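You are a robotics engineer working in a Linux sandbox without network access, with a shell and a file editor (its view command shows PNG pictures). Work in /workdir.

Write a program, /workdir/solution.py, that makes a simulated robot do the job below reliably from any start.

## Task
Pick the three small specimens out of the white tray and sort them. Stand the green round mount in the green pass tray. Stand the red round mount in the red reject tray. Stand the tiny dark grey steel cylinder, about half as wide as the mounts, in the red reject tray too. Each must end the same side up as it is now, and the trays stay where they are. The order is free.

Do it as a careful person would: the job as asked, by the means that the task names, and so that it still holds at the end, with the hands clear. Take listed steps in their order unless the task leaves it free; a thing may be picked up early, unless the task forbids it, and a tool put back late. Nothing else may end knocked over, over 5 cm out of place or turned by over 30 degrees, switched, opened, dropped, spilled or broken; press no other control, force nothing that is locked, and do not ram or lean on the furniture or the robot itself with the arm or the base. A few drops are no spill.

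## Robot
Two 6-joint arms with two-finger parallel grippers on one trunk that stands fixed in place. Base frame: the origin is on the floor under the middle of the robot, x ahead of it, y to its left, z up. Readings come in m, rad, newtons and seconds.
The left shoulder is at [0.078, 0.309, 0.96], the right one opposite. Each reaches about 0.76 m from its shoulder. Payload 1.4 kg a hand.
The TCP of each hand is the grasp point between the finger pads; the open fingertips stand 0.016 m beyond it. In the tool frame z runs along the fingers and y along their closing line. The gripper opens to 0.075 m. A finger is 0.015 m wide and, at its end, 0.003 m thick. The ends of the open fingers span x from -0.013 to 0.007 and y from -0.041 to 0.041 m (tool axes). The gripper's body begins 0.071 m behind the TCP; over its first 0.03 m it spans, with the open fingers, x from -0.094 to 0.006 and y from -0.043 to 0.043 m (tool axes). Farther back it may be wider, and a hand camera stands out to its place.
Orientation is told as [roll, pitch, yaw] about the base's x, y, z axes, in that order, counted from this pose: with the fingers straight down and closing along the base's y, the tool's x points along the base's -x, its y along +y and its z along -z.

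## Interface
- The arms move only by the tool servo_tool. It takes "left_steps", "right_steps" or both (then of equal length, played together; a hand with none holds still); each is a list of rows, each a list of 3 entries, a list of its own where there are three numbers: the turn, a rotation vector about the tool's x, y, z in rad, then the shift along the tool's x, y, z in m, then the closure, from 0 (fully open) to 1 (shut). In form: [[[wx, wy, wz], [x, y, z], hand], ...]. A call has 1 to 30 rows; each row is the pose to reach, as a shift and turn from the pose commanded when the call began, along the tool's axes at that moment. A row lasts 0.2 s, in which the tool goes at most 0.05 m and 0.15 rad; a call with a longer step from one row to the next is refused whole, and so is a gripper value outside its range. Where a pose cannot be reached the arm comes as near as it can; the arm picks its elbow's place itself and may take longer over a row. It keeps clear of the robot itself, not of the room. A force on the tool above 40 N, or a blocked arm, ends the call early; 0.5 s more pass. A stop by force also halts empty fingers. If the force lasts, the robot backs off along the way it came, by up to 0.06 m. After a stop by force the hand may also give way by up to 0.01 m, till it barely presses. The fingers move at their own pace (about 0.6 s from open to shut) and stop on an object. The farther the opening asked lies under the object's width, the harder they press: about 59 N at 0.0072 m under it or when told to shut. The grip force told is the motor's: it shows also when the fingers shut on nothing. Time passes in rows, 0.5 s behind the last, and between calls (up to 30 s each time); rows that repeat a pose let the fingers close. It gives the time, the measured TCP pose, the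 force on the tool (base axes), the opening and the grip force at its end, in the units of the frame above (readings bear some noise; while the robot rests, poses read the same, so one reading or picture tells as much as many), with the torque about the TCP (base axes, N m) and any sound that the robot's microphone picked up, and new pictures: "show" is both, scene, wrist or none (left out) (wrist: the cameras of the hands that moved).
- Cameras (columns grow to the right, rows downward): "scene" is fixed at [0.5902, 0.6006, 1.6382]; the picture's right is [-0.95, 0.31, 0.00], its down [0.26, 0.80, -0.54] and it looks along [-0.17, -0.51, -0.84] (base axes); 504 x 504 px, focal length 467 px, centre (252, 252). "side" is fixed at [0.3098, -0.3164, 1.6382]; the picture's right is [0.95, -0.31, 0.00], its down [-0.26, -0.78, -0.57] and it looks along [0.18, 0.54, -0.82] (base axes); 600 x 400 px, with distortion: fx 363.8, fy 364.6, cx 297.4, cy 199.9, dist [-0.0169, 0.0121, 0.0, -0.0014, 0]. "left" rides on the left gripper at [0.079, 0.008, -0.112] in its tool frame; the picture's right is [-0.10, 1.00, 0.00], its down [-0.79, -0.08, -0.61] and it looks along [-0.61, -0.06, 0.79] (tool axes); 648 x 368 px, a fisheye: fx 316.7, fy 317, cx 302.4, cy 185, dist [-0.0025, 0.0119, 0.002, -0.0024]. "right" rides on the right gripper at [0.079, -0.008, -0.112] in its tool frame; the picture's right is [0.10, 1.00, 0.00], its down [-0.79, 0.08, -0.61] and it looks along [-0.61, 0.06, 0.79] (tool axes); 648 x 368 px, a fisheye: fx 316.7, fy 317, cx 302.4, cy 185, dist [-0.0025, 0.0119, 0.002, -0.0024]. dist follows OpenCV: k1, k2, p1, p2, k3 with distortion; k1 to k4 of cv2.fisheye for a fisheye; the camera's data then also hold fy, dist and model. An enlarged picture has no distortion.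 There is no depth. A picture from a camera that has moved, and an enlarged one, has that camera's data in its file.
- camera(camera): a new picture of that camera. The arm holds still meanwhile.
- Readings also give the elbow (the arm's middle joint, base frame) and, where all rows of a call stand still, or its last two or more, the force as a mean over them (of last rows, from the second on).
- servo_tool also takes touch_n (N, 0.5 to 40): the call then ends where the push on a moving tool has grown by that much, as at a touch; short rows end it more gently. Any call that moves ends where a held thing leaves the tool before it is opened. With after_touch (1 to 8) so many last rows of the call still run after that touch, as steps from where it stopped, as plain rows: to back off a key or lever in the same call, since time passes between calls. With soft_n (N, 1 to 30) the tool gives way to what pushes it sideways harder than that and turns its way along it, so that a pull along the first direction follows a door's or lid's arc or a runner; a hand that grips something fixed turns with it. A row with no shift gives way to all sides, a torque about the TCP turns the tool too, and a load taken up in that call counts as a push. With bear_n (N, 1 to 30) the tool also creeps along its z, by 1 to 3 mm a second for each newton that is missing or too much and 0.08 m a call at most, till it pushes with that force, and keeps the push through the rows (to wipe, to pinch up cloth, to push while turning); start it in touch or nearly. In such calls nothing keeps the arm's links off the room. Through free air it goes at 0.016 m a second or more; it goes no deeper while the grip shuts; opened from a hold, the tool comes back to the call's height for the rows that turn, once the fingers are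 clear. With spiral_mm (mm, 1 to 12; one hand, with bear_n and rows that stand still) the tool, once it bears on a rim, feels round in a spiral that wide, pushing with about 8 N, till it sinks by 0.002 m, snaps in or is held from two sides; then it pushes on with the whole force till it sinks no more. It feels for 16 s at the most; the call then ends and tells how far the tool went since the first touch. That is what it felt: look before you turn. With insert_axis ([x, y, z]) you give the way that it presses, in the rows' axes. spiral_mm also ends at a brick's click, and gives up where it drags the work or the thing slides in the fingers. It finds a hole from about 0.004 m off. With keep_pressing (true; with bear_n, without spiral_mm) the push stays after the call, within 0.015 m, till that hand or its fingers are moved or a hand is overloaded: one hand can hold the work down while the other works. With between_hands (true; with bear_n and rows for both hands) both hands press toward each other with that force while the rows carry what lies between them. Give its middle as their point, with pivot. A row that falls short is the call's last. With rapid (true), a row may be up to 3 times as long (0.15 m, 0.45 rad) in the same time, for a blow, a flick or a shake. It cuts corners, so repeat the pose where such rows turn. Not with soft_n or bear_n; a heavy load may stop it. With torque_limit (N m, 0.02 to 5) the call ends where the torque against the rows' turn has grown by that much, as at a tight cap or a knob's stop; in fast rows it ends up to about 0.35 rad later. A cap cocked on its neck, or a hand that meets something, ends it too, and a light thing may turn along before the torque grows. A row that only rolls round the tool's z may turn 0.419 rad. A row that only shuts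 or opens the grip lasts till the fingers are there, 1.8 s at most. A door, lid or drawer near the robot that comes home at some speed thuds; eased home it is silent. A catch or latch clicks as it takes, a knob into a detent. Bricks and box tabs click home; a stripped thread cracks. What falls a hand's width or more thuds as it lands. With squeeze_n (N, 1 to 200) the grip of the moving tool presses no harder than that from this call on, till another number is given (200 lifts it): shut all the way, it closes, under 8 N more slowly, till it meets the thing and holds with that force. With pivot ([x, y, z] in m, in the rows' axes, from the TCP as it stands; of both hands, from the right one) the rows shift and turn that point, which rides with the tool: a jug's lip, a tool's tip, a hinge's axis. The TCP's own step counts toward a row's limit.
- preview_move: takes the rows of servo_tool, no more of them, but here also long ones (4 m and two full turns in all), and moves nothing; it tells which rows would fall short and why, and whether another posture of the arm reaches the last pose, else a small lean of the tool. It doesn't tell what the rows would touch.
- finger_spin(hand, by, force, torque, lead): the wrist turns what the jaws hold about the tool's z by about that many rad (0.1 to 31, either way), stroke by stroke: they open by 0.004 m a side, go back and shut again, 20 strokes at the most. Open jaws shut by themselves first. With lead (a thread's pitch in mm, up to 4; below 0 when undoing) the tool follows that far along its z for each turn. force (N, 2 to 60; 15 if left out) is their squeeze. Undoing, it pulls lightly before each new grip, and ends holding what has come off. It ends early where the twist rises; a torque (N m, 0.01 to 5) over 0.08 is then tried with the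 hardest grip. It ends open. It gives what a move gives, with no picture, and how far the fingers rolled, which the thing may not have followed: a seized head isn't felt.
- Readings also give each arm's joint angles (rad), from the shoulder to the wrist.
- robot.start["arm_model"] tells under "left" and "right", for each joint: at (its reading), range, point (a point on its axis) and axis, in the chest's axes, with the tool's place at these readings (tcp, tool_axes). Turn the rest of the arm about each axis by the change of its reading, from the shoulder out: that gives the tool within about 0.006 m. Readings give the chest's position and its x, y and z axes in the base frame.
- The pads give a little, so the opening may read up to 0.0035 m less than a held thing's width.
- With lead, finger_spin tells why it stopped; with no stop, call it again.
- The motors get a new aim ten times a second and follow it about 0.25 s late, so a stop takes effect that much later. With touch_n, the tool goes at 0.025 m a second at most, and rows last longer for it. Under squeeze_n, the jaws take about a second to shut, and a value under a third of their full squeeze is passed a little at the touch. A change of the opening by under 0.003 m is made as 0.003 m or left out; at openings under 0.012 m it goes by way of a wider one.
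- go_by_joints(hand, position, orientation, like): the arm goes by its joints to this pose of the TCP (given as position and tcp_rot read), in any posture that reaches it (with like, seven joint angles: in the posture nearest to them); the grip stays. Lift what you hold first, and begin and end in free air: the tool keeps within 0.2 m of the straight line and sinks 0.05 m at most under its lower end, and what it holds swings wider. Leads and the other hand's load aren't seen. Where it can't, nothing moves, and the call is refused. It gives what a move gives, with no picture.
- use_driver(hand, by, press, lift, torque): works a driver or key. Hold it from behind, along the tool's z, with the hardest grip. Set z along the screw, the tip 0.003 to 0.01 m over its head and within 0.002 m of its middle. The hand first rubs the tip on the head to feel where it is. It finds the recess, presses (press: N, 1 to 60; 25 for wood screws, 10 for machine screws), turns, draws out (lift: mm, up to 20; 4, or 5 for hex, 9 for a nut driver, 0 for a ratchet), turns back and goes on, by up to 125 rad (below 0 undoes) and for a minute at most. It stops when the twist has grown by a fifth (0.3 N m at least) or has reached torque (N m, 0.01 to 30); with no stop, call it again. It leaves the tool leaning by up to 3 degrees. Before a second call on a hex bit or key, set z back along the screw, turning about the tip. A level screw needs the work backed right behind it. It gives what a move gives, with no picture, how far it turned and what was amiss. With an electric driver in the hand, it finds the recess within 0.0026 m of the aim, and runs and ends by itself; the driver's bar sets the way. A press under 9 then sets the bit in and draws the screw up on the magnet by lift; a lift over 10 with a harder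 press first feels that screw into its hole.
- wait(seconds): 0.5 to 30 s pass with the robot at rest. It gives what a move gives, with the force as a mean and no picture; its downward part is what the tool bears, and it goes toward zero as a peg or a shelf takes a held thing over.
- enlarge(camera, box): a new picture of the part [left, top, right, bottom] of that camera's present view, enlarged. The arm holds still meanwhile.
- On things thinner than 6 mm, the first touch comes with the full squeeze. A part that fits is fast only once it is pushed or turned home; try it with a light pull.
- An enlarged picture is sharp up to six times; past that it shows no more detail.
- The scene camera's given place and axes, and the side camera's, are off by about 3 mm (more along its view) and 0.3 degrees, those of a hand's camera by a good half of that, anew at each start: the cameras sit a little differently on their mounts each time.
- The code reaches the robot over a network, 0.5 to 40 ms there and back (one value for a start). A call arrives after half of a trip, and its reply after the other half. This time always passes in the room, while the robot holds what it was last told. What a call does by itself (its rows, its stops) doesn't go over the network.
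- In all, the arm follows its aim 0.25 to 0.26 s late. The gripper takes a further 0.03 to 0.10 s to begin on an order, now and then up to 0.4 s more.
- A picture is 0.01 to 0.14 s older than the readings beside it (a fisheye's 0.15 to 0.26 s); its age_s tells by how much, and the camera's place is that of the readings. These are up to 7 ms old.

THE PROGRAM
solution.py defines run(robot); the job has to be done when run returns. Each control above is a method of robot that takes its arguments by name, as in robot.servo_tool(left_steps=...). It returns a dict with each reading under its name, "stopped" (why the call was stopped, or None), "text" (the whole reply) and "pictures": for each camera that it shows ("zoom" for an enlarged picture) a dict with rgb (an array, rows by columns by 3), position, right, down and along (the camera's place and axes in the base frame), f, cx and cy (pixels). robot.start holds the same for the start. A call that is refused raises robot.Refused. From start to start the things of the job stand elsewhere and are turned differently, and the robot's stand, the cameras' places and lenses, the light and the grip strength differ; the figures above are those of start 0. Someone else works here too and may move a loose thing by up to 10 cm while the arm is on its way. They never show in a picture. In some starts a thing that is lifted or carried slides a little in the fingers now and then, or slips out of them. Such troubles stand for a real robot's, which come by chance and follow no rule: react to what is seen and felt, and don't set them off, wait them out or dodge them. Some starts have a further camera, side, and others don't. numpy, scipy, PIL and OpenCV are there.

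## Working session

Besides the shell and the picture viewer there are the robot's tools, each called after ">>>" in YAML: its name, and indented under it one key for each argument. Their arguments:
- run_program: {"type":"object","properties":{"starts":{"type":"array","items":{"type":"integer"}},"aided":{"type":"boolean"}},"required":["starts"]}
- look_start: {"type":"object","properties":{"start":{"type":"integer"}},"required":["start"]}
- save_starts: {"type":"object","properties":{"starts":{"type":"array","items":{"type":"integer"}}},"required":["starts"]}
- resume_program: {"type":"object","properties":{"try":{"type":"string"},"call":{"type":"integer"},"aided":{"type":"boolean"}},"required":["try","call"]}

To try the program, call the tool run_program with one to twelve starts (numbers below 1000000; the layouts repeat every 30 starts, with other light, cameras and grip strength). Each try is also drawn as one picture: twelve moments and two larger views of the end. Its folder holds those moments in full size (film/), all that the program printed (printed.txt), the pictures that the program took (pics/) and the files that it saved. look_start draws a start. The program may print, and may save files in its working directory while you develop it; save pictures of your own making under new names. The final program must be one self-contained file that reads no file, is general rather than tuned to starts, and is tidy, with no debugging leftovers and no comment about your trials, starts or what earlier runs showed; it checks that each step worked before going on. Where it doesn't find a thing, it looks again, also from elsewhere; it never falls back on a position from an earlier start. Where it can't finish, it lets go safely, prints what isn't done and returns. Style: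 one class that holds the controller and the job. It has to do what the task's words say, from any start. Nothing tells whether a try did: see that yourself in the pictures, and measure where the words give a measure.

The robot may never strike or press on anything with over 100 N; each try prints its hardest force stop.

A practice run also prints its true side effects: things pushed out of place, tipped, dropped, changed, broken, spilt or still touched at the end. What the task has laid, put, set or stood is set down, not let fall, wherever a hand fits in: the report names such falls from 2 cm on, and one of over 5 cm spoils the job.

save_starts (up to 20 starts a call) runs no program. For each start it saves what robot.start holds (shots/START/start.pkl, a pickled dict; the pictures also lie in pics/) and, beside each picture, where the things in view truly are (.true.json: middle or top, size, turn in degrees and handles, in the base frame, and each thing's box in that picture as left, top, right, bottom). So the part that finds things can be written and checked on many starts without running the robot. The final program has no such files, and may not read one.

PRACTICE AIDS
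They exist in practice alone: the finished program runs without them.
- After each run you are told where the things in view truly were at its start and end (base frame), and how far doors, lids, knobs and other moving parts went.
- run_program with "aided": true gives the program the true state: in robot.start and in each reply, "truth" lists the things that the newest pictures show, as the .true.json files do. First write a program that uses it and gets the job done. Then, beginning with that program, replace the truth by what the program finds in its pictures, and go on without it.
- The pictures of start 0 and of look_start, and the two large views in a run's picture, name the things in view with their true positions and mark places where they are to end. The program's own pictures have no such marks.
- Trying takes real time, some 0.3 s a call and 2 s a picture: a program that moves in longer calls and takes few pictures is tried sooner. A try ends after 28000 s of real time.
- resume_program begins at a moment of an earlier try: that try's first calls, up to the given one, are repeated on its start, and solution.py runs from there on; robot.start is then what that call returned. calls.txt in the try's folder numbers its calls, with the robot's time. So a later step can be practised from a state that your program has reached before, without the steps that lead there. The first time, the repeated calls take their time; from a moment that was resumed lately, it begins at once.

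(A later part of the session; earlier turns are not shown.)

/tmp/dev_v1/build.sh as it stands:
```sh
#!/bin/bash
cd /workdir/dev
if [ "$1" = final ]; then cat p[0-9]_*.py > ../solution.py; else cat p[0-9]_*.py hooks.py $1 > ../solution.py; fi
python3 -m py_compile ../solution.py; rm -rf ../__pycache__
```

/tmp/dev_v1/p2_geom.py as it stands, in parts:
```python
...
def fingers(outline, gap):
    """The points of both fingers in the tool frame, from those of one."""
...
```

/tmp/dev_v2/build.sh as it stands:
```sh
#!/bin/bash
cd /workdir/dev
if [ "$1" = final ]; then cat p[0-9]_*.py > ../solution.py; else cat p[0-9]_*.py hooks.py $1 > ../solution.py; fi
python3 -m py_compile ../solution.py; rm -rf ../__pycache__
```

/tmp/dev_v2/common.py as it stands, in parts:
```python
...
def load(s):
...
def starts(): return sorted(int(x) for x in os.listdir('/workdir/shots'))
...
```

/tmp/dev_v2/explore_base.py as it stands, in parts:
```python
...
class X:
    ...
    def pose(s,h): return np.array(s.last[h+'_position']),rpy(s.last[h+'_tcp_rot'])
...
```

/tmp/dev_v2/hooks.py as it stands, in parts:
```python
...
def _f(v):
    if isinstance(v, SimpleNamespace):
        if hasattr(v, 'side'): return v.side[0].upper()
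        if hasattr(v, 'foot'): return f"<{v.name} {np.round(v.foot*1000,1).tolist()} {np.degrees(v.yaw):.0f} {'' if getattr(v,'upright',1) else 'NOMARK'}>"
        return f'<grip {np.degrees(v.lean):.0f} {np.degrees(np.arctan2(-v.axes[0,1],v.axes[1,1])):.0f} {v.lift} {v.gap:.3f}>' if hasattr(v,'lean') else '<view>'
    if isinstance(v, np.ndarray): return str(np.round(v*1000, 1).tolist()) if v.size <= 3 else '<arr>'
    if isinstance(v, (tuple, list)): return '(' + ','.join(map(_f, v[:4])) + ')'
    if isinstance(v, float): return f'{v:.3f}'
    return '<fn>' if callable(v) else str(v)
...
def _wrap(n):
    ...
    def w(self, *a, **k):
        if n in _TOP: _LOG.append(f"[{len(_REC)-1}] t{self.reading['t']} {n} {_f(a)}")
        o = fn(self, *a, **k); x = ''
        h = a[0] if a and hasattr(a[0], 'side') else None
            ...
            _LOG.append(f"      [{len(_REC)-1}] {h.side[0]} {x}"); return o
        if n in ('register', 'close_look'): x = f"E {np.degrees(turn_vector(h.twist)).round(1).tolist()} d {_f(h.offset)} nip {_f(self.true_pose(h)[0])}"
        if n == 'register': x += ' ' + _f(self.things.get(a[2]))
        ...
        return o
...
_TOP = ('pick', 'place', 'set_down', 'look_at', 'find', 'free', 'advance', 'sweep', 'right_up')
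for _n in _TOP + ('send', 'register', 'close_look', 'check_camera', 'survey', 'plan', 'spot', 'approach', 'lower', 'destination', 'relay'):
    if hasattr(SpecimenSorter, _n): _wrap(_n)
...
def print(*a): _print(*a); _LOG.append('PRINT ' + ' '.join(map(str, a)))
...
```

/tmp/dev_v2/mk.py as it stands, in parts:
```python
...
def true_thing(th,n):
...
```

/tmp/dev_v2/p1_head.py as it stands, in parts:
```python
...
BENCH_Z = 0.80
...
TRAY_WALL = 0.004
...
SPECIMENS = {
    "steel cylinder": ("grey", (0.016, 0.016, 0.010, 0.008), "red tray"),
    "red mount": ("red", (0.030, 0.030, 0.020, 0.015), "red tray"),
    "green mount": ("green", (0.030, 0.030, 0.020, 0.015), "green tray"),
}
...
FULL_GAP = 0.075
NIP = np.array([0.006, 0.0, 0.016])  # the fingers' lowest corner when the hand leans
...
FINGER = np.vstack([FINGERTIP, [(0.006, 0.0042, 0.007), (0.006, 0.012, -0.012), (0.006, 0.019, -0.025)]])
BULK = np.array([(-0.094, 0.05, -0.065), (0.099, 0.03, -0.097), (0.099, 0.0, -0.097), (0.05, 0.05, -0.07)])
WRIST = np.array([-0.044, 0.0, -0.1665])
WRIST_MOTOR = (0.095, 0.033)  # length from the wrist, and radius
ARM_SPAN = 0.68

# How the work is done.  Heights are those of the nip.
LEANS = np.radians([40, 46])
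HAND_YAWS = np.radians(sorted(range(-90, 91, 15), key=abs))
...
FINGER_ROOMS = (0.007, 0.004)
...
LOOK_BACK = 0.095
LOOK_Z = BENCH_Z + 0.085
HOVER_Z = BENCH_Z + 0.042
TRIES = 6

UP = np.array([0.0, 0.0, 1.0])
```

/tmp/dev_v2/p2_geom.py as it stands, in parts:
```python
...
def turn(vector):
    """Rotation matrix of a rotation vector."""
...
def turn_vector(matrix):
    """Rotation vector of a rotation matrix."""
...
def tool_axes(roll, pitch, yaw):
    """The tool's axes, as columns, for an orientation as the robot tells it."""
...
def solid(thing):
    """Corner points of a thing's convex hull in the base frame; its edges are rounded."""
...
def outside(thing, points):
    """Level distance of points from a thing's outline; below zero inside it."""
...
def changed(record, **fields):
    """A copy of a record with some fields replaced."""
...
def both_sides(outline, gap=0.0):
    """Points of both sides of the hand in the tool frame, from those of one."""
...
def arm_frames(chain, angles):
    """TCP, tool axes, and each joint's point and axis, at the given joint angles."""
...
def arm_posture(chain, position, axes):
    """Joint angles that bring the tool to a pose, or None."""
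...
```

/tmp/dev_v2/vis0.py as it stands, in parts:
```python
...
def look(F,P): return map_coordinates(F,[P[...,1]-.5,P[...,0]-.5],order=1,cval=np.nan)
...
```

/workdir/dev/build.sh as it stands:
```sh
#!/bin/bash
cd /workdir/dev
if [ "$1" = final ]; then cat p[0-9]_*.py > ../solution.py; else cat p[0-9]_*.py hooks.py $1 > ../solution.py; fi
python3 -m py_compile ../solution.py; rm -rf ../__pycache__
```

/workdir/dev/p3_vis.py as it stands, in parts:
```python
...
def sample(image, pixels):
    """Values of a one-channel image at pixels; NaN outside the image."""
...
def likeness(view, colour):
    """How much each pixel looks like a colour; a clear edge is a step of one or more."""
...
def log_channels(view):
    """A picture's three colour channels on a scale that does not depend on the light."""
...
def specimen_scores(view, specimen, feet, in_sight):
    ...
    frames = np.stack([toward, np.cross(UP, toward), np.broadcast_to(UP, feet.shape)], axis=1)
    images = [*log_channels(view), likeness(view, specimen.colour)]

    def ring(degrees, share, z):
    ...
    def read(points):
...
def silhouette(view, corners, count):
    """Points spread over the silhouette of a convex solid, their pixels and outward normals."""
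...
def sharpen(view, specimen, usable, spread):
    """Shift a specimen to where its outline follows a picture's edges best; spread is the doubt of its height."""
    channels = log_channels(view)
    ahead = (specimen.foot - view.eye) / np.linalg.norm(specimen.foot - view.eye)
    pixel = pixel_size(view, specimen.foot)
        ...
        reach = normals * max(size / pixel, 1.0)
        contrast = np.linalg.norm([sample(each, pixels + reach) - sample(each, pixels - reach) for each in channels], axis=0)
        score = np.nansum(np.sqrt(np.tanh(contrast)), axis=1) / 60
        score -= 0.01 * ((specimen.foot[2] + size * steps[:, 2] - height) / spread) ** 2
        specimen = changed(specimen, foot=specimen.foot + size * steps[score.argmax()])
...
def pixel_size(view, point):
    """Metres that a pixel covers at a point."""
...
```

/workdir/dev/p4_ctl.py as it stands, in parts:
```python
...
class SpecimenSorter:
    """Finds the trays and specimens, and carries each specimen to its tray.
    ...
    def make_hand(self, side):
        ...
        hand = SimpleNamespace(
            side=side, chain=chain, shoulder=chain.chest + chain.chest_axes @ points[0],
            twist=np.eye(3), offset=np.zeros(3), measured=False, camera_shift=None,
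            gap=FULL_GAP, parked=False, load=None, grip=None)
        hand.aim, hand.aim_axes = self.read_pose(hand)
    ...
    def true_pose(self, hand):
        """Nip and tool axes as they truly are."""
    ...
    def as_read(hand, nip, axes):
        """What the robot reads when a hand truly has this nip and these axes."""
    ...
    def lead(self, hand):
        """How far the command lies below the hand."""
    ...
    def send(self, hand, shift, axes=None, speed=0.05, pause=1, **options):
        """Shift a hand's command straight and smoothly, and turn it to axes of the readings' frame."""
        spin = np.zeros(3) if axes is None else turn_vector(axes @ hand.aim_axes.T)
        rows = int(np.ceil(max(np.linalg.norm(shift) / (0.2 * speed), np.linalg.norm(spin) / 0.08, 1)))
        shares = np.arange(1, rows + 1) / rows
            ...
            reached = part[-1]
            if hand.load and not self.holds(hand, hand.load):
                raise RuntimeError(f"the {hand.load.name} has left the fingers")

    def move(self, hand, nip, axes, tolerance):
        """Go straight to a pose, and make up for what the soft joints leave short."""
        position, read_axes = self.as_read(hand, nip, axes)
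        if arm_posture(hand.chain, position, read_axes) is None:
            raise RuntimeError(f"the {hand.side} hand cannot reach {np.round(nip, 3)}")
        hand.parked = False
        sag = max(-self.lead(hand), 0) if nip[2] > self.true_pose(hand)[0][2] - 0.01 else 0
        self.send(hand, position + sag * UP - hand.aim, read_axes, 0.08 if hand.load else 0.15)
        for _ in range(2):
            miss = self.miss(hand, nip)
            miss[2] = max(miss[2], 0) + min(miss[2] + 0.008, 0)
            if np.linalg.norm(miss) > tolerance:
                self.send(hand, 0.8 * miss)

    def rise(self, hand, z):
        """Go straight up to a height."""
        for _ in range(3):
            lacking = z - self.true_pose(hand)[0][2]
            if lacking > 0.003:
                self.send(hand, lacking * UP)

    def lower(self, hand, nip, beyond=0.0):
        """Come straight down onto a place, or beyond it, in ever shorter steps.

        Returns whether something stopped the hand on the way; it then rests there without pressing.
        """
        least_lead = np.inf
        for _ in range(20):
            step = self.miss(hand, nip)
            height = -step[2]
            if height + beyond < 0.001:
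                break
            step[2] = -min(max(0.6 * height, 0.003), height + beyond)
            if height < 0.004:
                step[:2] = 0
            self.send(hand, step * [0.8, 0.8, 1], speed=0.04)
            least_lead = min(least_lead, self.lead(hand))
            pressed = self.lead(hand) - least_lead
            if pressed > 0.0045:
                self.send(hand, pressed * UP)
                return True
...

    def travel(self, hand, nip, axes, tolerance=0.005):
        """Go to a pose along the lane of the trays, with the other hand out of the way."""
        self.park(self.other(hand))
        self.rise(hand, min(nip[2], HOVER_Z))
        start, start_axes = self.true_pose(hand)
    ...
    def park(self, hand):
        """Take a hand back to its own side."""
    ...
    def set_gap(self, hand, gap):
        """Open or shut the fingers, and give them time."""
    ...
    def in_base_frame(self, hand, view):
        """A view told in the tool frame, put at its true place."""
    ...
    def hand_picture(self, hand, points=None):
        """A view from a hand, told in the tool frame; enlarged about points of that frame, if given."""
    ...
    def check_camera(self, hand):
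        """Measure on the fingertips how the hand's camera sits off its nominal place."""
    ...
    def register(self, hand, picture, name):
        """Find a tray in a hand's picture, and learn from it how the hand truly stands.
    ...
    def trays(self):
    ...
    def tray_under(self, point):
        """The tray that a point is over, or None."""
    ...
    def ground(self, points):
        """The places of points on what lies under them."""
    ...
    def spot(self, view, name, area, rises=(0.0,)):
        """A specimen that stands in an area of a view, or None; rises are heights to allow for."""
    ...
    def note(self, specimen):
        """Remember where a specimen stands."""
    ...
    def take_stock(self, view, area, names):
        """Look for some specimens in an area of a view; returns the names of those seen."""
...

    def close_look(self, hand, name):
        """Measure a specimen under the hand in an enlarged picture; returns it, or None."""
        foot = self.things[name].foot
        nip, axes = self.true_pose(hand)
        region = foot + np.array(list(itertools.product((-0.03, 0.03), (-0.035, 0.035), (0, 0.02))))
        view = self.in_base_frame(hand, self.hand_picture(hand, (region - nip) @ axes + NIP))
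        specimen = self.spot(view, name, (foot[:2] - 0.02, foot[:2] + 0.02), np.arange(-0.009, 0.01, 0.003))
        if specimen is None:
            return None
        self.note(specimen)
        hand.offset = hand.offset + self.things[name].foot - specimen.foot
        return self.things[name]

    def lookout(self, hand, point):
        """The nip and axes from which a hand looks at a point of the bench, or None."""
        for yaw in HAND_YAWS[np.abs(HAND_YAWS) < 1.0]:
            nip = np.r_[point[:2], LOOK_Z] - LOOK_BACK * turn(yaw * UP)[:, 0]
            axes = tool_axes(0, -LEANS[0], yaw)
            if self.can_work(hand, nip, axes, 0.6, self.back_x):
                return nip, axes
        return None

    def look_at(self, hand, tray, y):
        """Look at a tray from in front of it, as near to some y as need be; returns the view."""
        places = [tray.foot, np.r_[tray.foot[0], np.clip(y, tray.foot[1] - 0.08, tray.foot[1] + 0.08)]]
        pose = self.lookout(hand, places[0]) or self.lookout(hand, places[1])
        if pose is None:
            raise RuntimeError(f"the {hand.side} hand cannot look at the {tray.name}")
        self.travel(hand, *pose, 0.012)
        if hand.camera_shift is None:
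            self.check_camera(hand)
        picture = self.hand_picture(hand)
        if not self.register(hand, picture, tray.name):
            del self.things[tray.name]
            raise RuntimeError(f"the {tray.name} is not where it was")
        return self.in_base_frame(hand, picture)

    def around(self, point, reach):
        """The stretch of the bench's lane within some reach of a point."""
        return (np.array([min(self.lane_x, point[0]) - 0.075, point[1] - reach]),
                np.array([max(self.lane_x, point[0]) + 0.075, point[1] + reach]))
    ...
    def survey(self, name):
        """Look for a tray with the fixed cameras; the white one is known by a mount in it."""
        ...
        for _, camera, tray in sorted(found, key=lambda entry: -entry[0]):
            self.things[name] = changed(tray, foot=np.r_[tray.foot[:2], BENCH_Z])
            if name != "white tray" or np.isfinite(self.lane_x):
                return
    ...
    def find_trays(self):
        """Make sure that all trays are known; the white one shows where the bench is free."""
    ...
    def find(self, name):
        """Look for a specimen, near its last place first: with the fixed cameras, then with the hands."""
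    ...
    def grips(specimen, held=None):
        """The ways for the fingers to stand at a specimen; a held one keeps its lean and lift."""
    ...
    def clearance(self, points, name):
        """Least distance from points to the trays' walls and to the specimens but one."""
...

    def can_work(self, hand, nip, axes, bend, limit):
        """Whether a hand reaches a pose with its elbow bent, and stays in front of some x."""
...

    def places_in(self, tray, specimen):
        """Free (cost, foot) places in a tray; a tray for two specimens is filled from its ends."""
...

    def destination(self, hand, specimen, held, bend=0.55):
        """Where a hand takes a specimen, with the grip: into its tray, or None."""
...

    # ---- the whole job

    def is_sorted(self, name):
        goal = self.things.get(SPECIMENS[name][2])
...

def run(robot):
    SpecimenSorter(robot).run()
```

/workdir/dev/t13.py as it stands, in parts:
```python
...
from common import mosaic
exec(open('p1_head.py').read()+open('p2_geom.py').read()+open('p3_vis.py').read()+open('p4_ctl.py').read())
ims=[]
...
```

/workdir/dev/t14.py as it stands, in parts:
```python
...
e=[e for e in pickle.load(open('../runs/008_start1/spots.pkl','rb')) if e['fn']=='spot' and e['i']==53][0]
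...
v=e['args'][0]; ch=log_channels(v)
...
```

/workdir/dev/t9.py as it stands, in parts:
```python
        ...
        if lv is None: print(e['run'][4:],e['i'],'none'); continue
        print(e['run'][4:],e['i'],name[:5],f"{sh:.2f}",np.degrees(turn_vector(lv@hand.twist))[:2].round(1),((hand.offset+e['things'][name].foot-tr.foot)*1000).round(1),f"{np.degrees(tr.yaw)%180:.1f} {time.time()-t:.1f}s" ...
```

```bash
cd /workdir/dev; cat >> t14.py <<'E'
t=e['things']['red mount']; ahead=(t.foot-v.eye)/np.linalg.norm(t.foot-v.eye); fr=np.linalg.svd(ahead[None])[2][1:]
for d in range(-16,24,4):
    best=(0,)
    for a in np.arange(-3,3.1,0.5):
        for b in np.arange(-3,3.1,0.5):
            u=changed(t,foot=t.foot+(d*ahead+a*fr[0]+b*fr[1])/1000)
            p,px,n=silhouette(v,solid(u),60); out=[]
            for w in (0.0009,0.0003):
                r=n*w/pixel_size(v,t.foot); c=np.linalg.norm([sample(x,px+r)-sample(x,px-r) for x in ch],axis=0); out+=[np.sqrt(np.tanh(c)).mean(),np.tanh(c).mean()]
            best=max(best,(round(out[0],3),np.round(out,3).tolist(),a,b,u.foot.round(4).tolist()))
    print(d,best)
E
python3 t14.py | tail -10
```

```text
-16 (np.float32(0.65), [0.6499999761581421, 0.4790000021457672, 0.460999995470047, 0.27399998903274536], np.float64(-1.5), np.float64(0.0), [0.5662, 0.0555, 0.8093])
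-12 (np.float32(0.684), [0.6840000152587891, 0.5120000243186951, 0.4309999942779541, 0.21799999475479126], np.float64(-1.5), np.float64(-1.5), [0.5695, 0.0558, 0.8066])
-8 (np.float32(0.717), [0.7170000076293945, 0.5680000185966492, 0.4909999966621399, 0.28700000047683716], np.float64(-1.0), np.float64(-1.0), [0.5734, 0.0566, 0.8057])
-4 (np.float32(0.743), [0.7429999709129333, 0.5920000076293945, 0.4259999990463257, 0.25200000405311584], np.float64(0.5), np.float64(-1.0), [0.577, 0.0583, 0.8044])
0 (np.float32(0.759), [0.7590000033378601, 0.5929999947547913, 0.44600000977516174, 0.24300000071525574], np.float64(0.5), np.float64(0.0), [0.5811, 0.0586, 0.804])
4 (np.float32(0.772), [0.7720000147819519, 0.6209999918937683, 0.5189999938011169, 0.32199999690055847], np.float64(0.5), np.float64(0.5), [0.5851, 0.0589, 0.8031])
8 (np.float32(0.769), [0.7689999938011169, 0.6129999756813049, 0.4440000057220459, 0.23899999260902405], np.float64(0.5), np.float64(-2.5), [0.5878, 0.0591, 0.799])
12 (np.float32(0.833), [0.8330000042915344, 0.7229999899864197, 0.515999972820282, 0.30399999022483826], np.float64(0.5), np.float64(-2.0), [0.5918, 0.0594, 0.7981])
16 (np.float32(0.818), [0.8180000185966492, 0.6899999976158142, 0.531000018119812, 0.31200000643730164], np.float64(0.5), np.float64(-2.0), [0.5955, 0.0597, 0.7968])
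20 (np.float32(0.802), [0.8019999861717224, 0.6679999828338623, 0.45100000500679016, 0.23899999260902405], np.float64(0.5), np.float64(-2.5), [0.5991, 0.0599, 0.795])
```

```bash
cd /workdir/dev; python3 - <<'E'
s=open('p3_vis.py').read()
old=s[s.index("        contrast = np.linalg.norm([sample(each"):s.index("        score -= 0.01 *")]
s=s.replace(old,'''        *colour, like = (sample(image, pixels - reach) - sample(image, pixels + reach) for image in images)
        score = np.nansum(np.tanh(np.linalg.norm(colour, axis=0) / 0.5) + np.clip(like, 0, 1), axis=1) / 120
''')
s=s.replace("    channels = log_channels(view)\n    ahead","    images = [*log_channels(view), likeness(view, specimen.colour)]\n    ahead")
open('p3_vis.py','w').write(s)
E
cat > t15.py <<'E'
# all recorded close looks: new estimate minus the prior
import pickle,sys,glob,time
exec(open('p1_head.py').read()+open('p2_geom.py').read()+open('p3_vis.py').read()+open('p4_ctl.py').read())
np.set_printoptions(suppress=True)
for f in sorted(glob.glob(f'../runs/{sys.argv[1]}/spots.pkl')):
    out=[]
    for e in pickle.load(open(f,'rb')):
        if e['fn']=='spot' and len(e['args'])==4:
            S=SpecimenSorter.__new__(SpecimenSorter); S.things=e['things']; S.back_x=np.inf
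            t=time.time(); o=S.spot(*e['args']); p=e['things'][e['args'][1]]
            out.append(f"{e['i']}{e['args'][1][0]}:{None if o is None else np.round((o.foot-p.foot)*1000).astype(int).tolist()}/{None if e['out'] is None else np.round((e['out'].foot-p.foot)*1000).astype(int).tolist()}".replace(' ',''))
    print(f.split('/')[2],' '.join(out),round(time.time()-t,2))
E
python3 t15.py '008*'; python3 t13.py 008_start5:120 008_start5:124 008_start2:85 008_start1:53 008_start1:40 008_start1:92
```

```text
008_start1 16s:[2,-3,1]/[0,-3,2] 21s:[1,0,-1]/[-1,0,0] 40s:[3,-1,0]/[2,-2,1] 47r:[13,3,-4]/[12,3,-3] 51r:[-9,-3,6]/[-10,-3,6] 53r:[5,1,-2]/[12,2,-6] 59r:[10,0,3]/[8,0,4] 63r:[2,1,-3]/[1,1,-3] 92r:[1,-1,0]/[-11,-3,6] 100g:[4,0,1]/[3,-1,2] 103g:[1,0,-1]/[0,0,0] 129g:[0,-1,5]/[-3,-1,6] 148s:None/None 156s:None/None 168r:[-2,3,10]/[0,3,9] 173r:[-2,-1,0]/[10,-1,-9] 0.14
008_start2 16s:[0,2,1]/[-1,2,2] 21s:[0,0,-1]/[-1,0,-1] 39s:[3,0,1]/[1,1,2] 45r:[5,2,-2]/[3,2,-1] 51r:[-1,-1,0]/[-1,-1,0] 71r:[-1,0,1]/[-5,1,3] 80g:[2,-1,-2]/[0,-1,-1] 85g:[2,0,0]/[10,3,-3] 91g:[1,-2,-2]/[0,-2,-2] 96g:[2,0,-1]/[3,1,0] 118g:[9,0,-9]/[-9,0,3] 0.14
008_start3 16s:[-2,-2,0]/[-3,-2,1] 21s:[1,0,-1]/[-1,0,0] 41s:[0,1,1]/[-1,1,2] 46r:[5,0,-1]/[4,1,0] 56r:[6,2,-2]/[5,2,-1] 61r:[0,0,-1]/[-1,0,0] 82r:[0,0,1]/[-3,0,3] 88g:[-1,1,-2]/[-2,1,-1] 93g:[1,-1,-1]/[-1,-1,0] 114g:[3,0,0]/[1,0,1] 123g:[3,-1,-2]/[1,-2,-1] 125g:[0,1,2]/[0,0,2] 141g:[7,-1,-2]/[3,-1,0] 0.14
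008_start5 16s:[-2,0,-2]/[-3,0,-1] 21s:[1,0,-1]/[-1,0,0] 41s:[3,0,0]/[1,1,1] 46r:[6,1,-2]/[5,2,-2] 56r:[6,3,-3]/[6,3,-2] 62r:[0,0,-1]/[-1,0,0] 82r:[0,1,1]/[3,1,0] 87g:[-1,1,-2]/[-2,1,-2] 92g:[2,0,-1]/[-1,0,0] 111g:[1,0,-2]/[-1,0,-1] 120g:[1,-1,-1]/[0,-2,0] 124g:[1,2,0]/[10,12,-3] 130g:[1,1,-3]/[0,0,-2] 134g:[3,4,-1]/[18,20,-6] 140g:[2,0,-4]/[1,-1,-2] 144g:[0,2,0]/[14,19,-6] 150g:[1,0,-5]/[0,-2,-3] 152g:None/None 170g:[4,1,-1]/[-3,1,3] 0.14
008_start5:120 [0.392 0.08  0.899] (648, 648, 3) [0.4879 0.1816 0.8029] [0.4866 0.1824 0.804 ]
008_start5:124 [0.391 0.077 0.871] (648, 648, 3) [0.488  0.1826 0.8038] [0.4869 0.1807 0.804 ]
008_start2:85 [0.282 0.11  0.867] (648, 648, 3) [0.422  0.1191 0.8035] [0.4199 0.1187 0.804 ]
008_start1:53 [0.439 0.048 0.854] (648, 648, 3) [0.5863 0.0592 0.8023] [0.5812 0.0581 0.804 ]
008_start1:40 [ 0.352 -0.182  0.895] (648, 648, 3) [ 0.501  -0.1712  0.8039] [ 0.4975 -0.1699  0.804 ]
008_start1:92 [ 0.418 -0.234  0.893] (648, 648, 3) [ 0.5643 -0.224   0.8041] [ 0.5634 -0.2231  0.804 ]
```

View /workdir/dev/a.png

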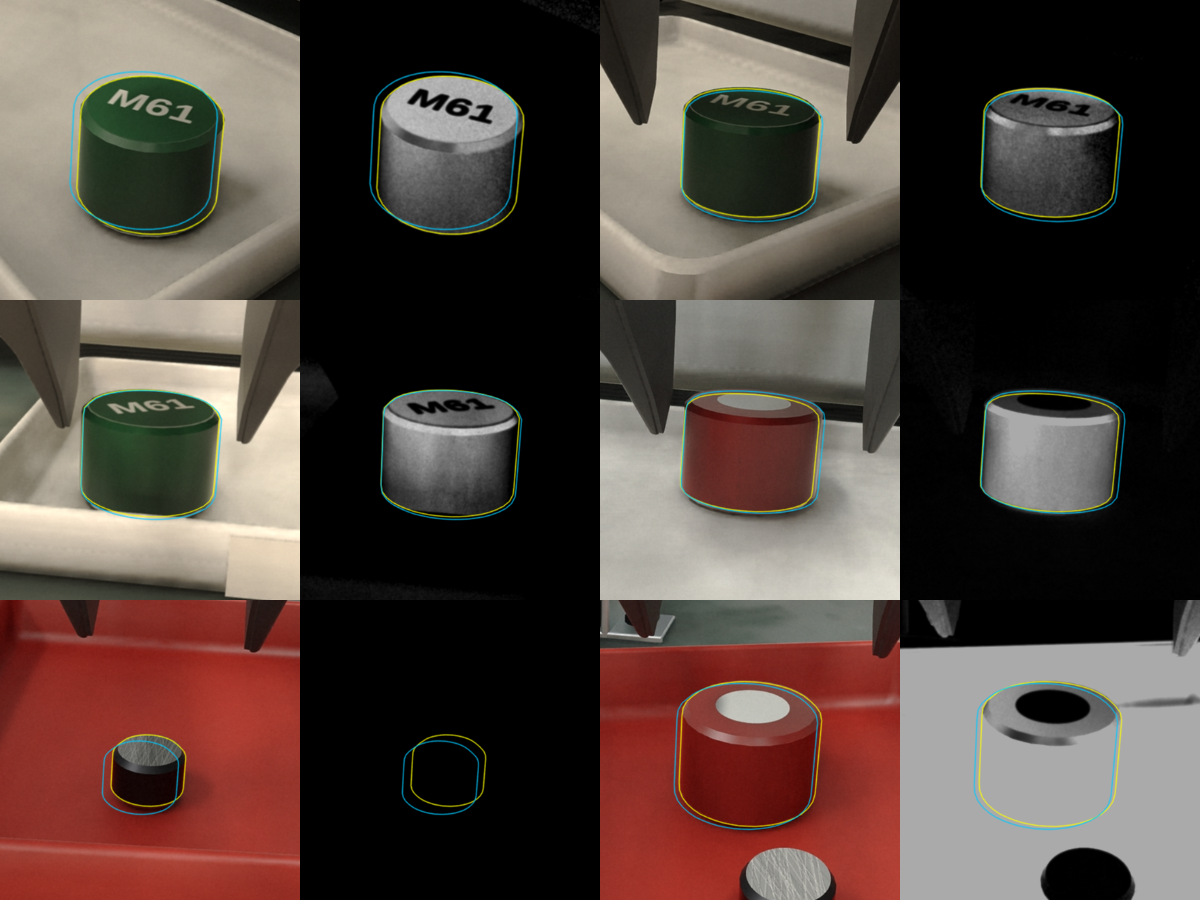

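```bash
cd /workdir/dev; cat > t16.py <<'E'
from common import load
exec(open('p1_head.py').read()+open('p2_geom.py').read()+open('p3_vis.py').read()+open('p4_ctl.py').read())
import time
d,th=load(1); S=SpecimenSorter(SimpleNamespace(start=d)); rng=np.random.default_rng(0); D=[]
t=time.time()
for _ in range(1500):
    h=S.hands[rng.integers(2)]; nip=np.array([rng.uniform(.4,.6),rng.uniform(-.45,.45),.809]); ax=tool_axes(0,-rng.choice(LEANS),rng.choice(HAND_YAWS))
    q=arm_posture(h.chain,*S.as_read(h,nip,ax))
    if q is not None: D.append((np.linalg.norm(nip+ax@(WRIST-NIP)-h.shoulder),q[2]))
print((time.time()-t)/1500)
D=np.array(D)
for s in np.arange(.40,.62,.01):
    m=abs(D[:,0]-s)<.002
    if m.any(): print(round(s,2),m.sum(),D[m,1].min().round(2),D[m,1].max().round(2))
for s in range(20):
    d,th=load(s); S=SpecimenSorter(SimpleNamespace(start=d))
    print(s,[h.shoulder.round(2).tolist() for h in S.hands][0],S.hands[1].shoulder.round(2),{k.split()[0][0]+k.split()[-1][0]:np.round(v.get('middle',v.get('top'))[:2],2).tolist() for k,v in th.items() if any(w in k for w in('tray','mount','cyl','steel')) and 'blue' not in k}) if s in(0,1) else None
print(th.keys())
E
python3 t16.py
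```

```text
0.0028548485438028974
0.4 14 1.59 1.98
0.41 10 1.54 1.94
0.42 24 1.49 1.9
0.43 14 1.41 1.84
0.44 23 1.28 1.79
0.45 18 1.31 1.74
0.46 20 1.35 1.68
0.47 21 1.06 1.59
0.48 18 0.93 1.52
0.49 9 1.07 1.44
0.5 14 0.86 1.36
0.51 10 0.58 1.36
0.52 7 0.78 1.23
0.53 4 0.72 1.21
0.54 6 0.63 1.11
0.55 4 0.71 0.92
0.56 3 0.61 0.92
0.57 2 0.54 0.71
0.58 1 0.46 0.46Traceback (most recent call last):
  File "/workdir/dev/t16.py", line 17, in <module>
    print(s,[h.shoulder.round(2).tolist() for h in S.hands][0],S.hands[1].shoulder.round(2),{k.split()[0][0]+k.split()[-1][0]:np.round(v.get('middle',v.get('top'))[:2],2).tolist() for k,v in th.items() if any(w in k for w in('tray','mount','cyl','steel')) and 'blue' not in k}) if s in(0,1) else None
                                                                                                                                       ~~~~~~~~~~~~~~~~~~~~~~~~~~~~^^^^
TypeError: 'NoneType' object is not subscriptable
```

```bash
cd /workdir/dev; python3 - <<'E'
s=open('p2_geom.py').read()
s+='''

def arm_stretch(shoulder, position, axes):
    """Distance from the shoulder to the forearm's end when the tool has a pose."""
    wrist = position + axes @ WRIST - shoulder
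    across = np.array([-wrist[1], wrist[0], 0]) / np.hypot(*wrist[:2])
    back = across * (across @ axes[:, 2]) - axes[:, 2]
    return np.linalg.norm(wrist + WRIST_LINK * back / np.linalg.norm(back))
'''
open('p2_geom.py','w').write(s)
s=open('p1_head.py').read()
s=s.replace("ARM_SPAN = 0.68\n","WRIST_LINK = 0.074\nEASY_STRETCH = 0.470\nMOST_STRETCH = 0.512\nFULL_STRETCH = 0.532\n")
open('p1_head.py','w').write(s)
s=open('p4_ctl.py').read()
s=s.replace("shoulder=chain.chest + chain.chest_axes @ points[0],","shoulder=chain.chest + chain.chest_axes @ np.r_[points[0, :2], points[1, 2]],")
open('p4_ctl.py','w').write(s)
s=open('t16.py').read()
s=s.replace("np.linalg.norm(nip+ax@(WRIST-NIP)-h.shoulder)","arm_stretch(h.shoulder,*S.as_read(h,nip,ax))").replace("np.arange(.40,.62,.01)","np.r_[np.arange(.44,.53,.01),.525,.53,.535]").replace("1500","4000")
s=s[:s.index("for s in range(20)")]+"print(th['red mount'],th['red tray'] if 'red tray' in th else th.keys())"
open('t16.py','w').write(s)
E
python3 t16.py; cat mk.py | head -30
```

```text
0.0030039860010147093
0.44 34 1.47 1.49
0.45 33 1.4 1.42
0.46 31 1.33 1.35
0.47 32 1.25 1.28
0.48 37 1.17 1.2
0.49 24 1.07 1.11
0.5 28 0.97 1.01
0.51 24 0.85 0.9
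0.52 27 0.71 0.77
0.53 28 0.5 0.59
0.52 25 0.62 0.68
0.53 28 0.5 0.59
0.54 19 0.27 0.46
import glob
def core(): return ''.join(open(f).read() for f in sorted(glob.glob('/workdir/dev/p[0-9]_*.py')))
exec(core())
TN={'white tray':'white mount tray','red tray':'red reject tray','green tray':'green pass tray','steel cylinder':'bolt section','red mount':'polished resin mount','green mount':'etched resin mount'}
def true_thing(th,n):
    t=th[TN[n]]; c,s=(TRAYS.get(n) or SPECIMENS[n])[:2]
    return SimpleNamespace(name=n,colour=c,shape=s,foot=np.array([*t['centre'][:2],t['foot_top_z'][0]]),yaw=np.radians(t['yaw']))
def draw(im,view,corners,col=(255,255,0),n=60):
    for u in silhouette(view,corners,n)[1]:
        if np.isfinite(u).all(): cv2.circle(im,tuple(np.rint(u).astype(int)),0,col)Traceback (most recent call last):
  File "/workdir/dev/t16.py", line 15, in <module>
    print(th['red mount'],th['red tray'] if 'red tray' in th else th.keys())
          ~~^^^^^^^^^^^^^
KeyError: 'red mount'
```

```bash
cd /workdir/dev; python3 - <<'E'
s=open('p4_ctl.py').read()
def rep(a,b,new):
    global s
    i=s.index(a); j=s.index(b,i); s=s[:i]+new+s[j:]
s=s.replace("gap=FULL_GAP, parked=False,","gap=FULL_GAP, sag=LEAST_SAG, parked=False,")
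s=s.replace('''        spin = np.zeros(3) if axes is None else turn_vector(axes @ hand.aim_axes.T)
''','''        axes = hand.aim_axes if axes is None else axes
        if shift.any() and arm_stretch(hand.shoulder, hand.aim + shift, axes) > FULL_STRETCH:
            raise RuntimeError(f"the {hand.side} arm is too short")
        spin = turn_vector(axes @ hand.aim_axes.T)
''')
s=s.replace("if hand.load and not self.holds(hand, hand.load):\n                raise","if hand.load and not self.holds(hand):\n                raise")
rep("    def move(self","    def travel(self",'''    def move(self, hand, nip, axes, tolerance):
        """Go straight to a pose, aiming high by the arm's sag, and make up for what is left."""
        position, read_axes = self.as_read(hand, nip, axes)
        if arm_posture(hand.chain, position, read_axes) is None:
            raise RuntimeError(f"the {hand.side} hand cannot reach {np.round(nip, 3)}")
        hand.parked = False
        self.send(hand, position + hand.sag * UP - hand.aim, read_axes, 0.08 if hand.load else 0.15)
        for _ in range(2):
            miss = self.miss(hand, nip)
            miss[2] = max(miss[2], 0) + min(miss[2] + 0.008, 0)
            if np.linalg.norm(miss) > tolerance:
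                self.send(hand, 0.8 * miss)

    def rise(self, hand, z):
        """Go straight up to a height, and note how far the arm sags under its command."""
        for _ in range(4):
            lacking = z - self.true_pose(hand)[0][2]
            if lacking > 0.003:
                self.send(hand, lacking * UP)
                hand.sag = max(-self.lead(hand), LEAST_SAG)

    def lower(self, hand, nip, beyond=0.0):
        """Come down onto a place, or beyond it, in ever shorter steps; an empty hand steers on the way.

        Returns whether something stopped the hand; it then rests there without pressing.
        """
        free_lead = np.inf
        for _ in range(20):
            step = self.miss(hand, nip)
            height = -step[2]
            if height + beyond < 0.001:
                break
            step[:2] *= 0 if hand.load or height < 0.004 else 0.8
            step[2] = -min(max(0.6 * height, 0.003), height + beyond)
            self.send(hand, step, speed=0.04)
            follows = height + self.miss(hand, nip)[2] > -0.5 * step[2]
            free_lead = self.lead(hand) if follows else min(free_lead, self.lead(hand))
            pressed = self.lead(hand) - max(free_lead, 0)
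            if pressed > (0.0055 if hand.load and height < 0.006 else 0.012):
                self.send(hand, pressed * UP)
                return True
        return False

''')
s=s.replace("self.rise(hand, min(nip[2], HOVER_Z))","self.rise(hand, min(nip[2], HOVER_Z))")
rep("    def close_look(self","    def around(self",'''    def close_look(self, hand, name):
        """A specimen under the hand as an enlarged picture shows it, or None; and the way of the look."""
        foot = self.things[name].foot
        nip, axes = self.true_pose(hand)
        region = foot + np.array(list(itertools.product((-0.03, 0.03), (-0.035, 0.035), (0, 0.02))))
        view = self.in_base_frame(hand, self.hand_picture(hand, (region - nip) @ axes + NIP))
        specimen = self.spot(view, name, (foot[:2] - 0.02, foot[:2] + 0.02), np.arange(-0.009, 0.01, 0.003))
        return specimen, (foot - view.eye) / np.linalg.norm(foot - view.eye)

    def measure(self, hand, name, range_trust=1.0):
        """Correct a specimen's place, and the hand's height, by a close look."""
        specimen, ray = self.close_look(hand, name)
        known = self.things.pop(name)
        if specimen is None:
            raise RuntimeError(f"the {name} is not where it was")
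        specimen.foot = specimen.foot - (1 - range_trust) * ray * (ray @ (specimen.foot - known.foot))
        self.note(specimen)
        hand.offset = hand.offset + self.things[name].foot - specimen.foot

    def lookout(self, hand, point):
        """The nip and axes from which a hand looks at a point of the bench, or None."""
        for yaw in HAND_YAWS[np.abs(HAND_YAWS) < 1.0]:
            nip = np.r_[point[:2], LOOK_Z] - LOOK_BACK * turn(yaw * UP)[:, 0]
            axes = tool_axes(0, -LEANS[0], yaw)
            if np.isfinite(self.strain(hand, nip, axes)) and self.can_work(hand, nip, axes, self.back_x):
                return nip, axes
        return None

    def look_at(self, hand, tray, y):
        """Look at a tray from in front of it, as near to some y as need be; returns the view."""
        places = [tray.foot, np.r_[tray.foot[0], np.clip(y, tray.foot[1] - 0.08, tray.foot[1] + 0.08)]]
        pose = self.lookout(hand, places[0]) or self.lookout(hand, places[1])
        if pose is None:
            raise RuntimeError(f"the {hand.side} hand cannot look at the {tray.name}")
        self.travel(hand, *pose, 0.015)
        if hand.camera_shift is None:
            self.check_camera(hand)
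        picture = self.hand_picture(hand)
        if not self.register(hand, picture, tray.name):
            del self.things[tray.name]
            raise RuntimeError(f"the {tray.name} is not where it was")
        return self.in_base_frame(hand, picture)

''')
s=s.replace('''            self.things[name] = changed(tray, foot=np.r_[tray.foot[:2], BENCH_Z])
            if name != "white tray"''','''            if name not in self.things or np.linalg.norm(self.things[name].foot - tray.foot) > 0.02:
                self.things[name] = changed(tray, foot=np.r_[tray.foot[:2], BENCH_Z])
            if name != "white tray"''')
rep("    def can_work(self","    def places_in(self",'''    def strain(self, hand, nip, axes):
        """The cost of a pose for an arm: a nearly straight one sags, and follows badly."""
        stretch = arm_stretch(hand.shoulder, *self.as_read(hand, nip, axes)) + (0 if hand.measured else 0.008)
        return np.inf if stretch > MOST_STRETCH else 100 * max(stretch - EASY_STRETCH, 0) ** 2

    def can_work(self, hand, nip, axes, limit):
        """Whether a hand reaches a pose, and its bulk stays in front of some x."""
        if ((np.vstack(both_sides(BULK)) - NIP) @ axes.T + nip)[:, 0].max() > limit:
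            return False
        angles = arm_posture(hand.chain, *self.as_read(hand, nip, axes))
        if angles is None:
            return False
        wrist = nip + axes @ (WRIST - NIP)
        motor = hand.twist @ arm_frames(hand.chain, angles)[3][4]
        motor *= -np.sign(motor @ axes[:, 0])
        return wrist[0] + WRIST_MOTOR[0] * motor[0] + WRIST_MOTOR[1] * np.hypot(*motor[1:]) < limit

    def choose(self, hand, specimen, places, held=None):
        """The best of some (cost, foot) places for a hand and a specimen, with its grip and cost, or None."""
        options = [(cost + grip.cost, foot, grip) for (cost, foot), grip
                   in itertools.product(places, self.grips(specimen, held))]
        best, least = None, np.inf
        for cost, foot, grip in sorted(options, key=lambda option: option[0]):
            if cost >= least:
                break
            nip = foot + grip.lift * UP
            cost += self.strain(hand, nip, grip.axes)
            if cost >= least:
                continue
            points = np.vstack(both_sides(FINGER, grip.gap) + both_sides(BULK))
            room = self.clearance((points - NIP) @ grip.axes.T + nip, specimen.name)
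            cost += 12 * max(0.008 - room, 0)
            tray = self.tray_under(foot)
            limit = max(self.back_x, solid(tray)[:, 0].max() - 0.02) if tray else self.back_x
            if room > 0.001 and cost < least and self.can_work(hand, nip, grip.axes, limit):
                best, least = SimpleNamespace(foot=foot, grip=grip, cost=cost), cost
        return best

''')
rep("    def destination(self","    # ---- the whole job",'''    def destination(self, hand, specimen, held):
        """Where a hand takes a specimen: into its tray, or else within the other hand's reach; or None."""
        other = self.other(hand)
        goals = self.places_in(self.things[SPECIMENS[specimen.name][2]], specimen)
        choice = self.choose(hand, specimen, goals, held)
        if choice or self.choose(other, specimen, goals) is None:
            return choice
        places = []
        for tray in self.trays():
            for cost, foot in self.places_in(tray, specimen)[::2]:
                onward = np.hypot(*(foot - other.shoulder)[:2]) - np.hypot(*(foot - hand.shoulder)[:2])
                places.append((cost + RELAY_COST * (1 + (tray.name != "white tray")) + 0.5 * abs(onward), foot))
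        for place in sorted(places, key=lambda place: place[0]):
            choice = self.choose(other, specimen, [place]) and self.choose(hand, specimen, [place], held)
            if choice:
                return choice
        return None

    def plan(self, specimen):
        """The hand that moves a specimen next."""
        costs = {}
        for index, hand in enumerate(self.hands):
            start = self.choose(hand, specimen, [(0, specimen.foot)])
            end = start and self.destination(hand, specimen, start.grip)
            if end:
                costs[index] = start.cost + end.cost + 0.04 * hand.parked
        if not costs:
            del self.things[specimen.name]
            raise RuntimeError(f"no hand can bring the {specimen.name} to its tray")
        return self.hands[min(costs, key=costs.get)]

    # ---- handling

    def holds(self, hand):
        """Whether a hand's load is still between its fingers."""
        return self.reading[hand.side + "_finger_gap"] > 0.4 * hand.load.shape[0]

    def approach(self, hand, name):
        """Bring the open fingers over a specimen, as a close look confirms; returns the grip."""
        for _ in range(4):
            specimen = self.things[name]
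            choice = self.choose(hand, specimen, [(0, specimen.foot)])
            if choice is None:
                break
            self.set_gap(hand, choice.grip.gap)
            self.travel(hand, np.r_[specimen.foot[:2], HOVER_Z], choice.grip.axes)
            self.measure(hand, name)
            if np.linalg.norm(self.miss(hand, self.things[name].foot)[:2]) < 0.012:
                return choice.grip
        raise RuntimeError(f"the {hand.side} hand cannot take the {name}")

    def pick(self, hand, name):
        """Take a specimen and lift it clear."""
        grip = self.approach(hand, name)
        if self.lower(hand, self.things[name].foot + (grip.lift + 0.012) * UP):
            raise RuntimeError(f"the fingers met something above the {name}")
        self.measure(hand, name, range_trust=0.3)
        specimen = self.things[name]
        nip = specimen.foot + grip.lift * UP
        if np.linalg.norm(self.miss(hand, nip)[:2]) > 0.008:
            raise RuntimeError(f"the {name} is not between the fingers")
        if self.lower(hand, nip) and self.miss(hand, nip)[2] < -0.004:
            raise RuntimeError(f"the fingers met something beside the {name}")
        del self.things[name]
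        self.set_gap(hand, 0)
        if not -0.0045 < self.reading[hand.side + "_finger_gap"] - specimen.shape[0] < 0.002:
            raise RuntimeError(f"the fingers missed the {name}")
        hand.load, hand.grip = specimen, grip
        self.rise(hand, CARRY_Z + grip.lift)

    def place(self, hand):
        """Carry the held specimen to its tray, or to the other hand's reach, and set it down."""
        specimen, checked = hand.load, None
        for _ in range(5):
            choice = self.destination(hand, specimen, hand.grip)
            if choice is None:
                break
            tray = self.tray_under(choice.foot)
            if checked and checked.name == tray.name and np.linalg.norm(checked.foot - tray.foot) < 0.03:
                self.set_down(hand, choice.foot, choice.grip)
                return
            short = [min(choice.foot[0], tray.foot[0] - 0.03), choice.foot[1], CARRY_Z + hand.grip.lift]
            self.travel(hand, np.array(short), choice.grip.axes, 0.01)
            picture = self.hand_picture(hand)
            if self.register(hand, picture, tray.name):
                checked = tray
                inside = [name for name in SPECIMENS if name in self.things and outside(tray, self.things[name].foot) < 0]
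                self.take_stock(self.in_base_frame(hand, picture), self.around(tray.foot, 0.08), inside)
            else:
                self.survey(tray.name)
        raise RuntimeError(f"the {hand.side} hand finds no place for the {specimen.name}")

    def set_down(self, hand, foot, grip):
        """Lower the held specimen onto a place till the ground stops it, let go and look at it."""
        name = hand.load.name
        self.travel(hand, np.r_[foot[:2], CARRY_Z + grip.lift], grip.axes)
        nip = foot + grip.lift * UP
        if not self.lower(hand, nip, beyond=0.015) or self.miss(hand, nip)[2] < -0.014:
            raise RuntimeError(f"the {name} did not come to rest where it should")
        self.note(changed(hand.load, foot=self.true_pose(hand)[0]))
        self.let_go(hand)
        specimen, _ = self.close_look(hand, name)
        if specimen:
            self.note(specimen)
        else:
            del self.things[name]

    def let_go(self, hand):
        """Open the fingers a little, and lift them clear."""
        hand.load = None
        gap = self.reading[hand.side + "_finger_gap"]
        if hand.gap == 0 and gap > 0.002:
            self.set_gap(hand, min(gap + 2 * FINGER_ROOMS[1] + 0.003, FULL_GAP))
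        self.rise(hand, HOVER_Z)

    def free(self, hand):
        """Leave a hand empty and clear of the trays: what it still holds goes back where it was."""
        if hand.load and self.holds(hand) and not self.attempt(self.set_down, hand, hand.load.foot, hand.grip):
            if hand.load:
                self.attempt(self.lower, hand, self.ground(self.true_pose(hand)[0]) + hand.grip.lift * UP, 0.015)
        if hand.load:
            self.last_seen[hand.load.name] = self.true_pose(hand)[0]
        self.let_go(hand)

''')
rep("    def is_sorted(self","def run(robot)",'''    def attempt(self, step, *arguments):
        """Take a step; returns whether it worked."""
        try:
            step(*arguments)
        except (RuntimeError, self.robot.Refused) as trouble:
            print(f"Trouble: {trouble}.")
            return False
        return True

    def is_sorted(self, name):
        goal = self.things.get(SPECIMENS[name][2])
        return name in self.things and goal is not None and outside(goal, self.things[name].foot) < -TRAY_WALL

    def advance(self, name):
        """Take one step with a specimen: find it, or move it on."""
        self.find_trays()
        for needed in ("white tray", SPECIMENS[name][2]):
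            if needed not in self.things:
                raise RuntimeError(f"the {needed} cannot be found")
        if name not in self.things:
            self.find(name)
            return
        foot = self.things[name].foot
        hand = self.plan(self.things[name])
        tray = min(self.trays(), key=lambda tray: outside(tray, foot))
        view = self.look_at(hand, tray, foot[1])
        self.take_stock(view, self.around(foot, 0.13), [each for each in SPECIMENS if not self.is_sorted(each)])
        if not self.is_sorted(name) and self.plan(self.things[name]) is hand:
            self.pick(hand, name)
            self.place(hand)

    def review(self):
        """Clear the view, and forget where the specimens are, so that they are looked for anew."""
        self.things = {tray.name: tray for tray in self.trays()}
        for hand in self.hands:
            self.park(hand)
        for name in sorted({goal for _, _, goal in SPECIMENS.values()}):
            self.survey(name)

    def run(self):
        troubles = dict.fromkeys(SPECIMENS, 0)
        reviewed = False
        for _ in range(TRIES * 2 * len(SPECIMENS)):
            pending = [name for name in SPECIMENS if not self.is_sorted(name) and troubles[name] < TRIES]
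            if not pending and reviewed:
                break
            if not pending:
                self.attempt(self.review)
                reviewed = True
                continue
            name = min(pending, key=lambda name: (troubles[name] // 2, name in self.things))
            reviewed &= name not in self.things
            if not self.attempt(self.advance, name):
                troubles[name] += 1
                for hand in self.hands:
                    self.attempt(self.free, hand)
        for hand in self.hands:
            self.attempt(self.park, hand)
        for name in SPECIMENS:
            if not self.is_sorted(name):
                print(f"Not done: the {name} is not in the {SPECIMENS[name][2]}.")
            elif not self.things[name].upright:
                print(f"Not done: the {name} does not show its top side.")


''')
open('p4_ctl.py','w').write(s)
s=open('p1_head.py').read()
s=s.replace("HOVER_Z = BENCH_Z + 0.042\n","HOVER_Z = BENCH_Z + 0.044\nCARRY_Z = BENCH_Z + 0.035  # of a carried specimen's foot\nLEAST_SAG = 0.010\nRELAY_COST = 0.15\n")
open('p1_head.py','w').write(s)
s=open('hooks.py').read()
s=s.replace("('register', 'close_look')","('register', 'measure')").replace("'close_look', 'check_camera'","'measure', 'check_camera'").replace("        if hasattr(v, 'foot'): return","        if hasattr(v, 'cost') and hasattr(v, 'foot'): return f'<choice {_f(v.foot)} {_f(v.grip)} {v.cost:.3f}>'\n        if hasattr(v, 'foot'): return")
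open('hooks.py','w').write(s)
E
cat > t17.py <<'E'
# plans on the saved layouts, with true positions
from common import *; from mk import *
import time,sys
for s in starts():
    d,th=load(s); S=SpecimenSorter(SimpleNamespace(start=d))
    for n in TN: S.things[n]=true_thing(th,n)
    w=S.things['white tray']; S.lane_x,S.back_x=w.foot[0],solid(w)[:,0].max()
    for h in S.hands: h.parked=True; h.measured=True
    out=[]; t=time.time()
    for n in SPECIMENS:
        for _ in range(3):
            if S.is_sorted(n): break
            try: h=S.plan(S.things[n])
            except RuntimeError: out.append('FAIL'); break
            sp=S.things[n]; a=S.choose(h,sp,[(0,sp.foot)]); b=S.destination(h,sp,a.grip); h.parked=False; S.other(h).parked=True
            f=lambda c:f"{np.degrees(np.arctan2(-c.grip.axes[0,1],c.grip.axes[1,1])):.0f}/{arm_stretch(h.shoulder,*S.as_read(h,c.foot+c.grip.lift*UP,c.grip.axes))*1000:.0f}"
            out.append(f"{n[0]}{h.side[0].upper()}{np.degrees(a.grip.lean):.0f}{'h' if a.grip.lift>sp.shape[2]/3 else ''}:{f(a)}>{f(b)}"); S.things[n]=changed(sp,foot=b.foot)
    print(s,' '.join(out),f'{time.time()-t:.1f}s')
E
python3 t17.py
```

```text
0 sL40:-0/356>-0/316 rL40:-0/411>-0/365 gL40:-45/452>-30/478 0.2s
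1 sR40:-0/469>-0/341 rR46:15/497>-0/363 gR46:45/478>-0/333 0.4s
2 sR40:-0/404>-0/292 rR40:-0/472>-0/339 gR40:45/437>-0/341 0.3s
3 sL40:-0/344>-0/433 rL40:-0/367>-0/446 gL40:-45/329>-0/346 gR46:45/500>-0/304 0.5s
4 sL40:-0/377>-0/465 rL40:-0/377>-15/478 gR40:45/435>-0/338 0.3s
5 sL40:-0/324>-0/392 rL40:-0/355>-0/435 gL40:-45/337>-0/330 gR46:45/509>-0/368 0.6s
6 sL40:-0/313>-0/395 rL40:-0/329>-0/442 gR46:45/487>-0/287 0.3s
7 sL40:-0/263>-0/372 rL40:-0/301>-0/413 gL40:-45/307>-45/485 0.2s
8 sR40:-0/385>-0/270 rR40:-0/453>-0/314 gR40:-0/463>-0/355 0.3s
9 sL40:-0/305>-0/367 rL40:-0/349>-0/366 gL40:-45/361>-30/478 0.2s
10 sR40:-0/397>-0/278 rR40:-0/465>-0/330 gR40:-0/477>-0/311 0.3s
11 sR40:-0/370>-0/246 rR40:-0/437>-0/298 gR40:-0/446>-0/263 0.4s
12 sL40:-0/262>-0/336 rL40:-0/301>-0/313 gL40:-45/309>-45/497 0.3s
13 sL40:-0/256>-0/304 rL40:-0/301>-0/344 gL40:-45/323>-0/432 0.2s
14 sR40:-0/402>-0/302 rR40:-0/469>-0/285 gR40:45/434>-0/279 0.4s
15 sL40:-0/303>-0/371 rL40:-0/352>-0/409 gL40:-45/379>-15/474 0.2s
16 sL40:-0/255>-0/306 rL40:-0/302>-0/310 gL40:-45/331>-30/465 0.2s
17 sL40:-0/379>-0/433 rL40:-0/409>-0/471 gL40:-45/380>-45/509 0.2s
18 sL40:-0/304>-0/343 rL40:-0/350>-0/366 gL40:-45/368>-0/472 0.2s
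19 sL40:-0/305>-0/329 rL40:-0/359>-0/353 gL40:-45/399>-0/414 0.2s
```

```bash
cd /workdir/dev; python3 - <<'E'
s=open('p4_ctl.py').read()
def rep(a,b,new):
    global s
    i=s.index(a); j=s.index(b,i); s=s[:i]+new+s[j:]
rep("        places = []\n        for tray in self.trays():\n            for cost, foot in self.places_in(tray, specimen)[::2]","    def plan(self",'''        for tray in self.trays():
            onward = [self.choose(other, specimen, [place]) for place in self.places_in(tray, specimen)]
            choice = self.choose(hand, specimen, [(RELAY_COST + each.cost, each.foot) for each in onward if each], held)
            if choice:
                return choice
        return None

''')
open('p4_ctl.py','w').write(s)
E
python3 t17.py | grep 'gL.*gR'; ./build.sh
```

```text
3 sL40:-0/344>-0/433 rL40:-0/367>-0/446 gL40:-45/329>-0/349 gR46:30/477>-0/304 1.2s
5 sL40:-0/324>-0/392 rL40:-0/355>-0/435 gL40:-45/337>-0/321 gR46:45/502>-0/368 0.9s
```

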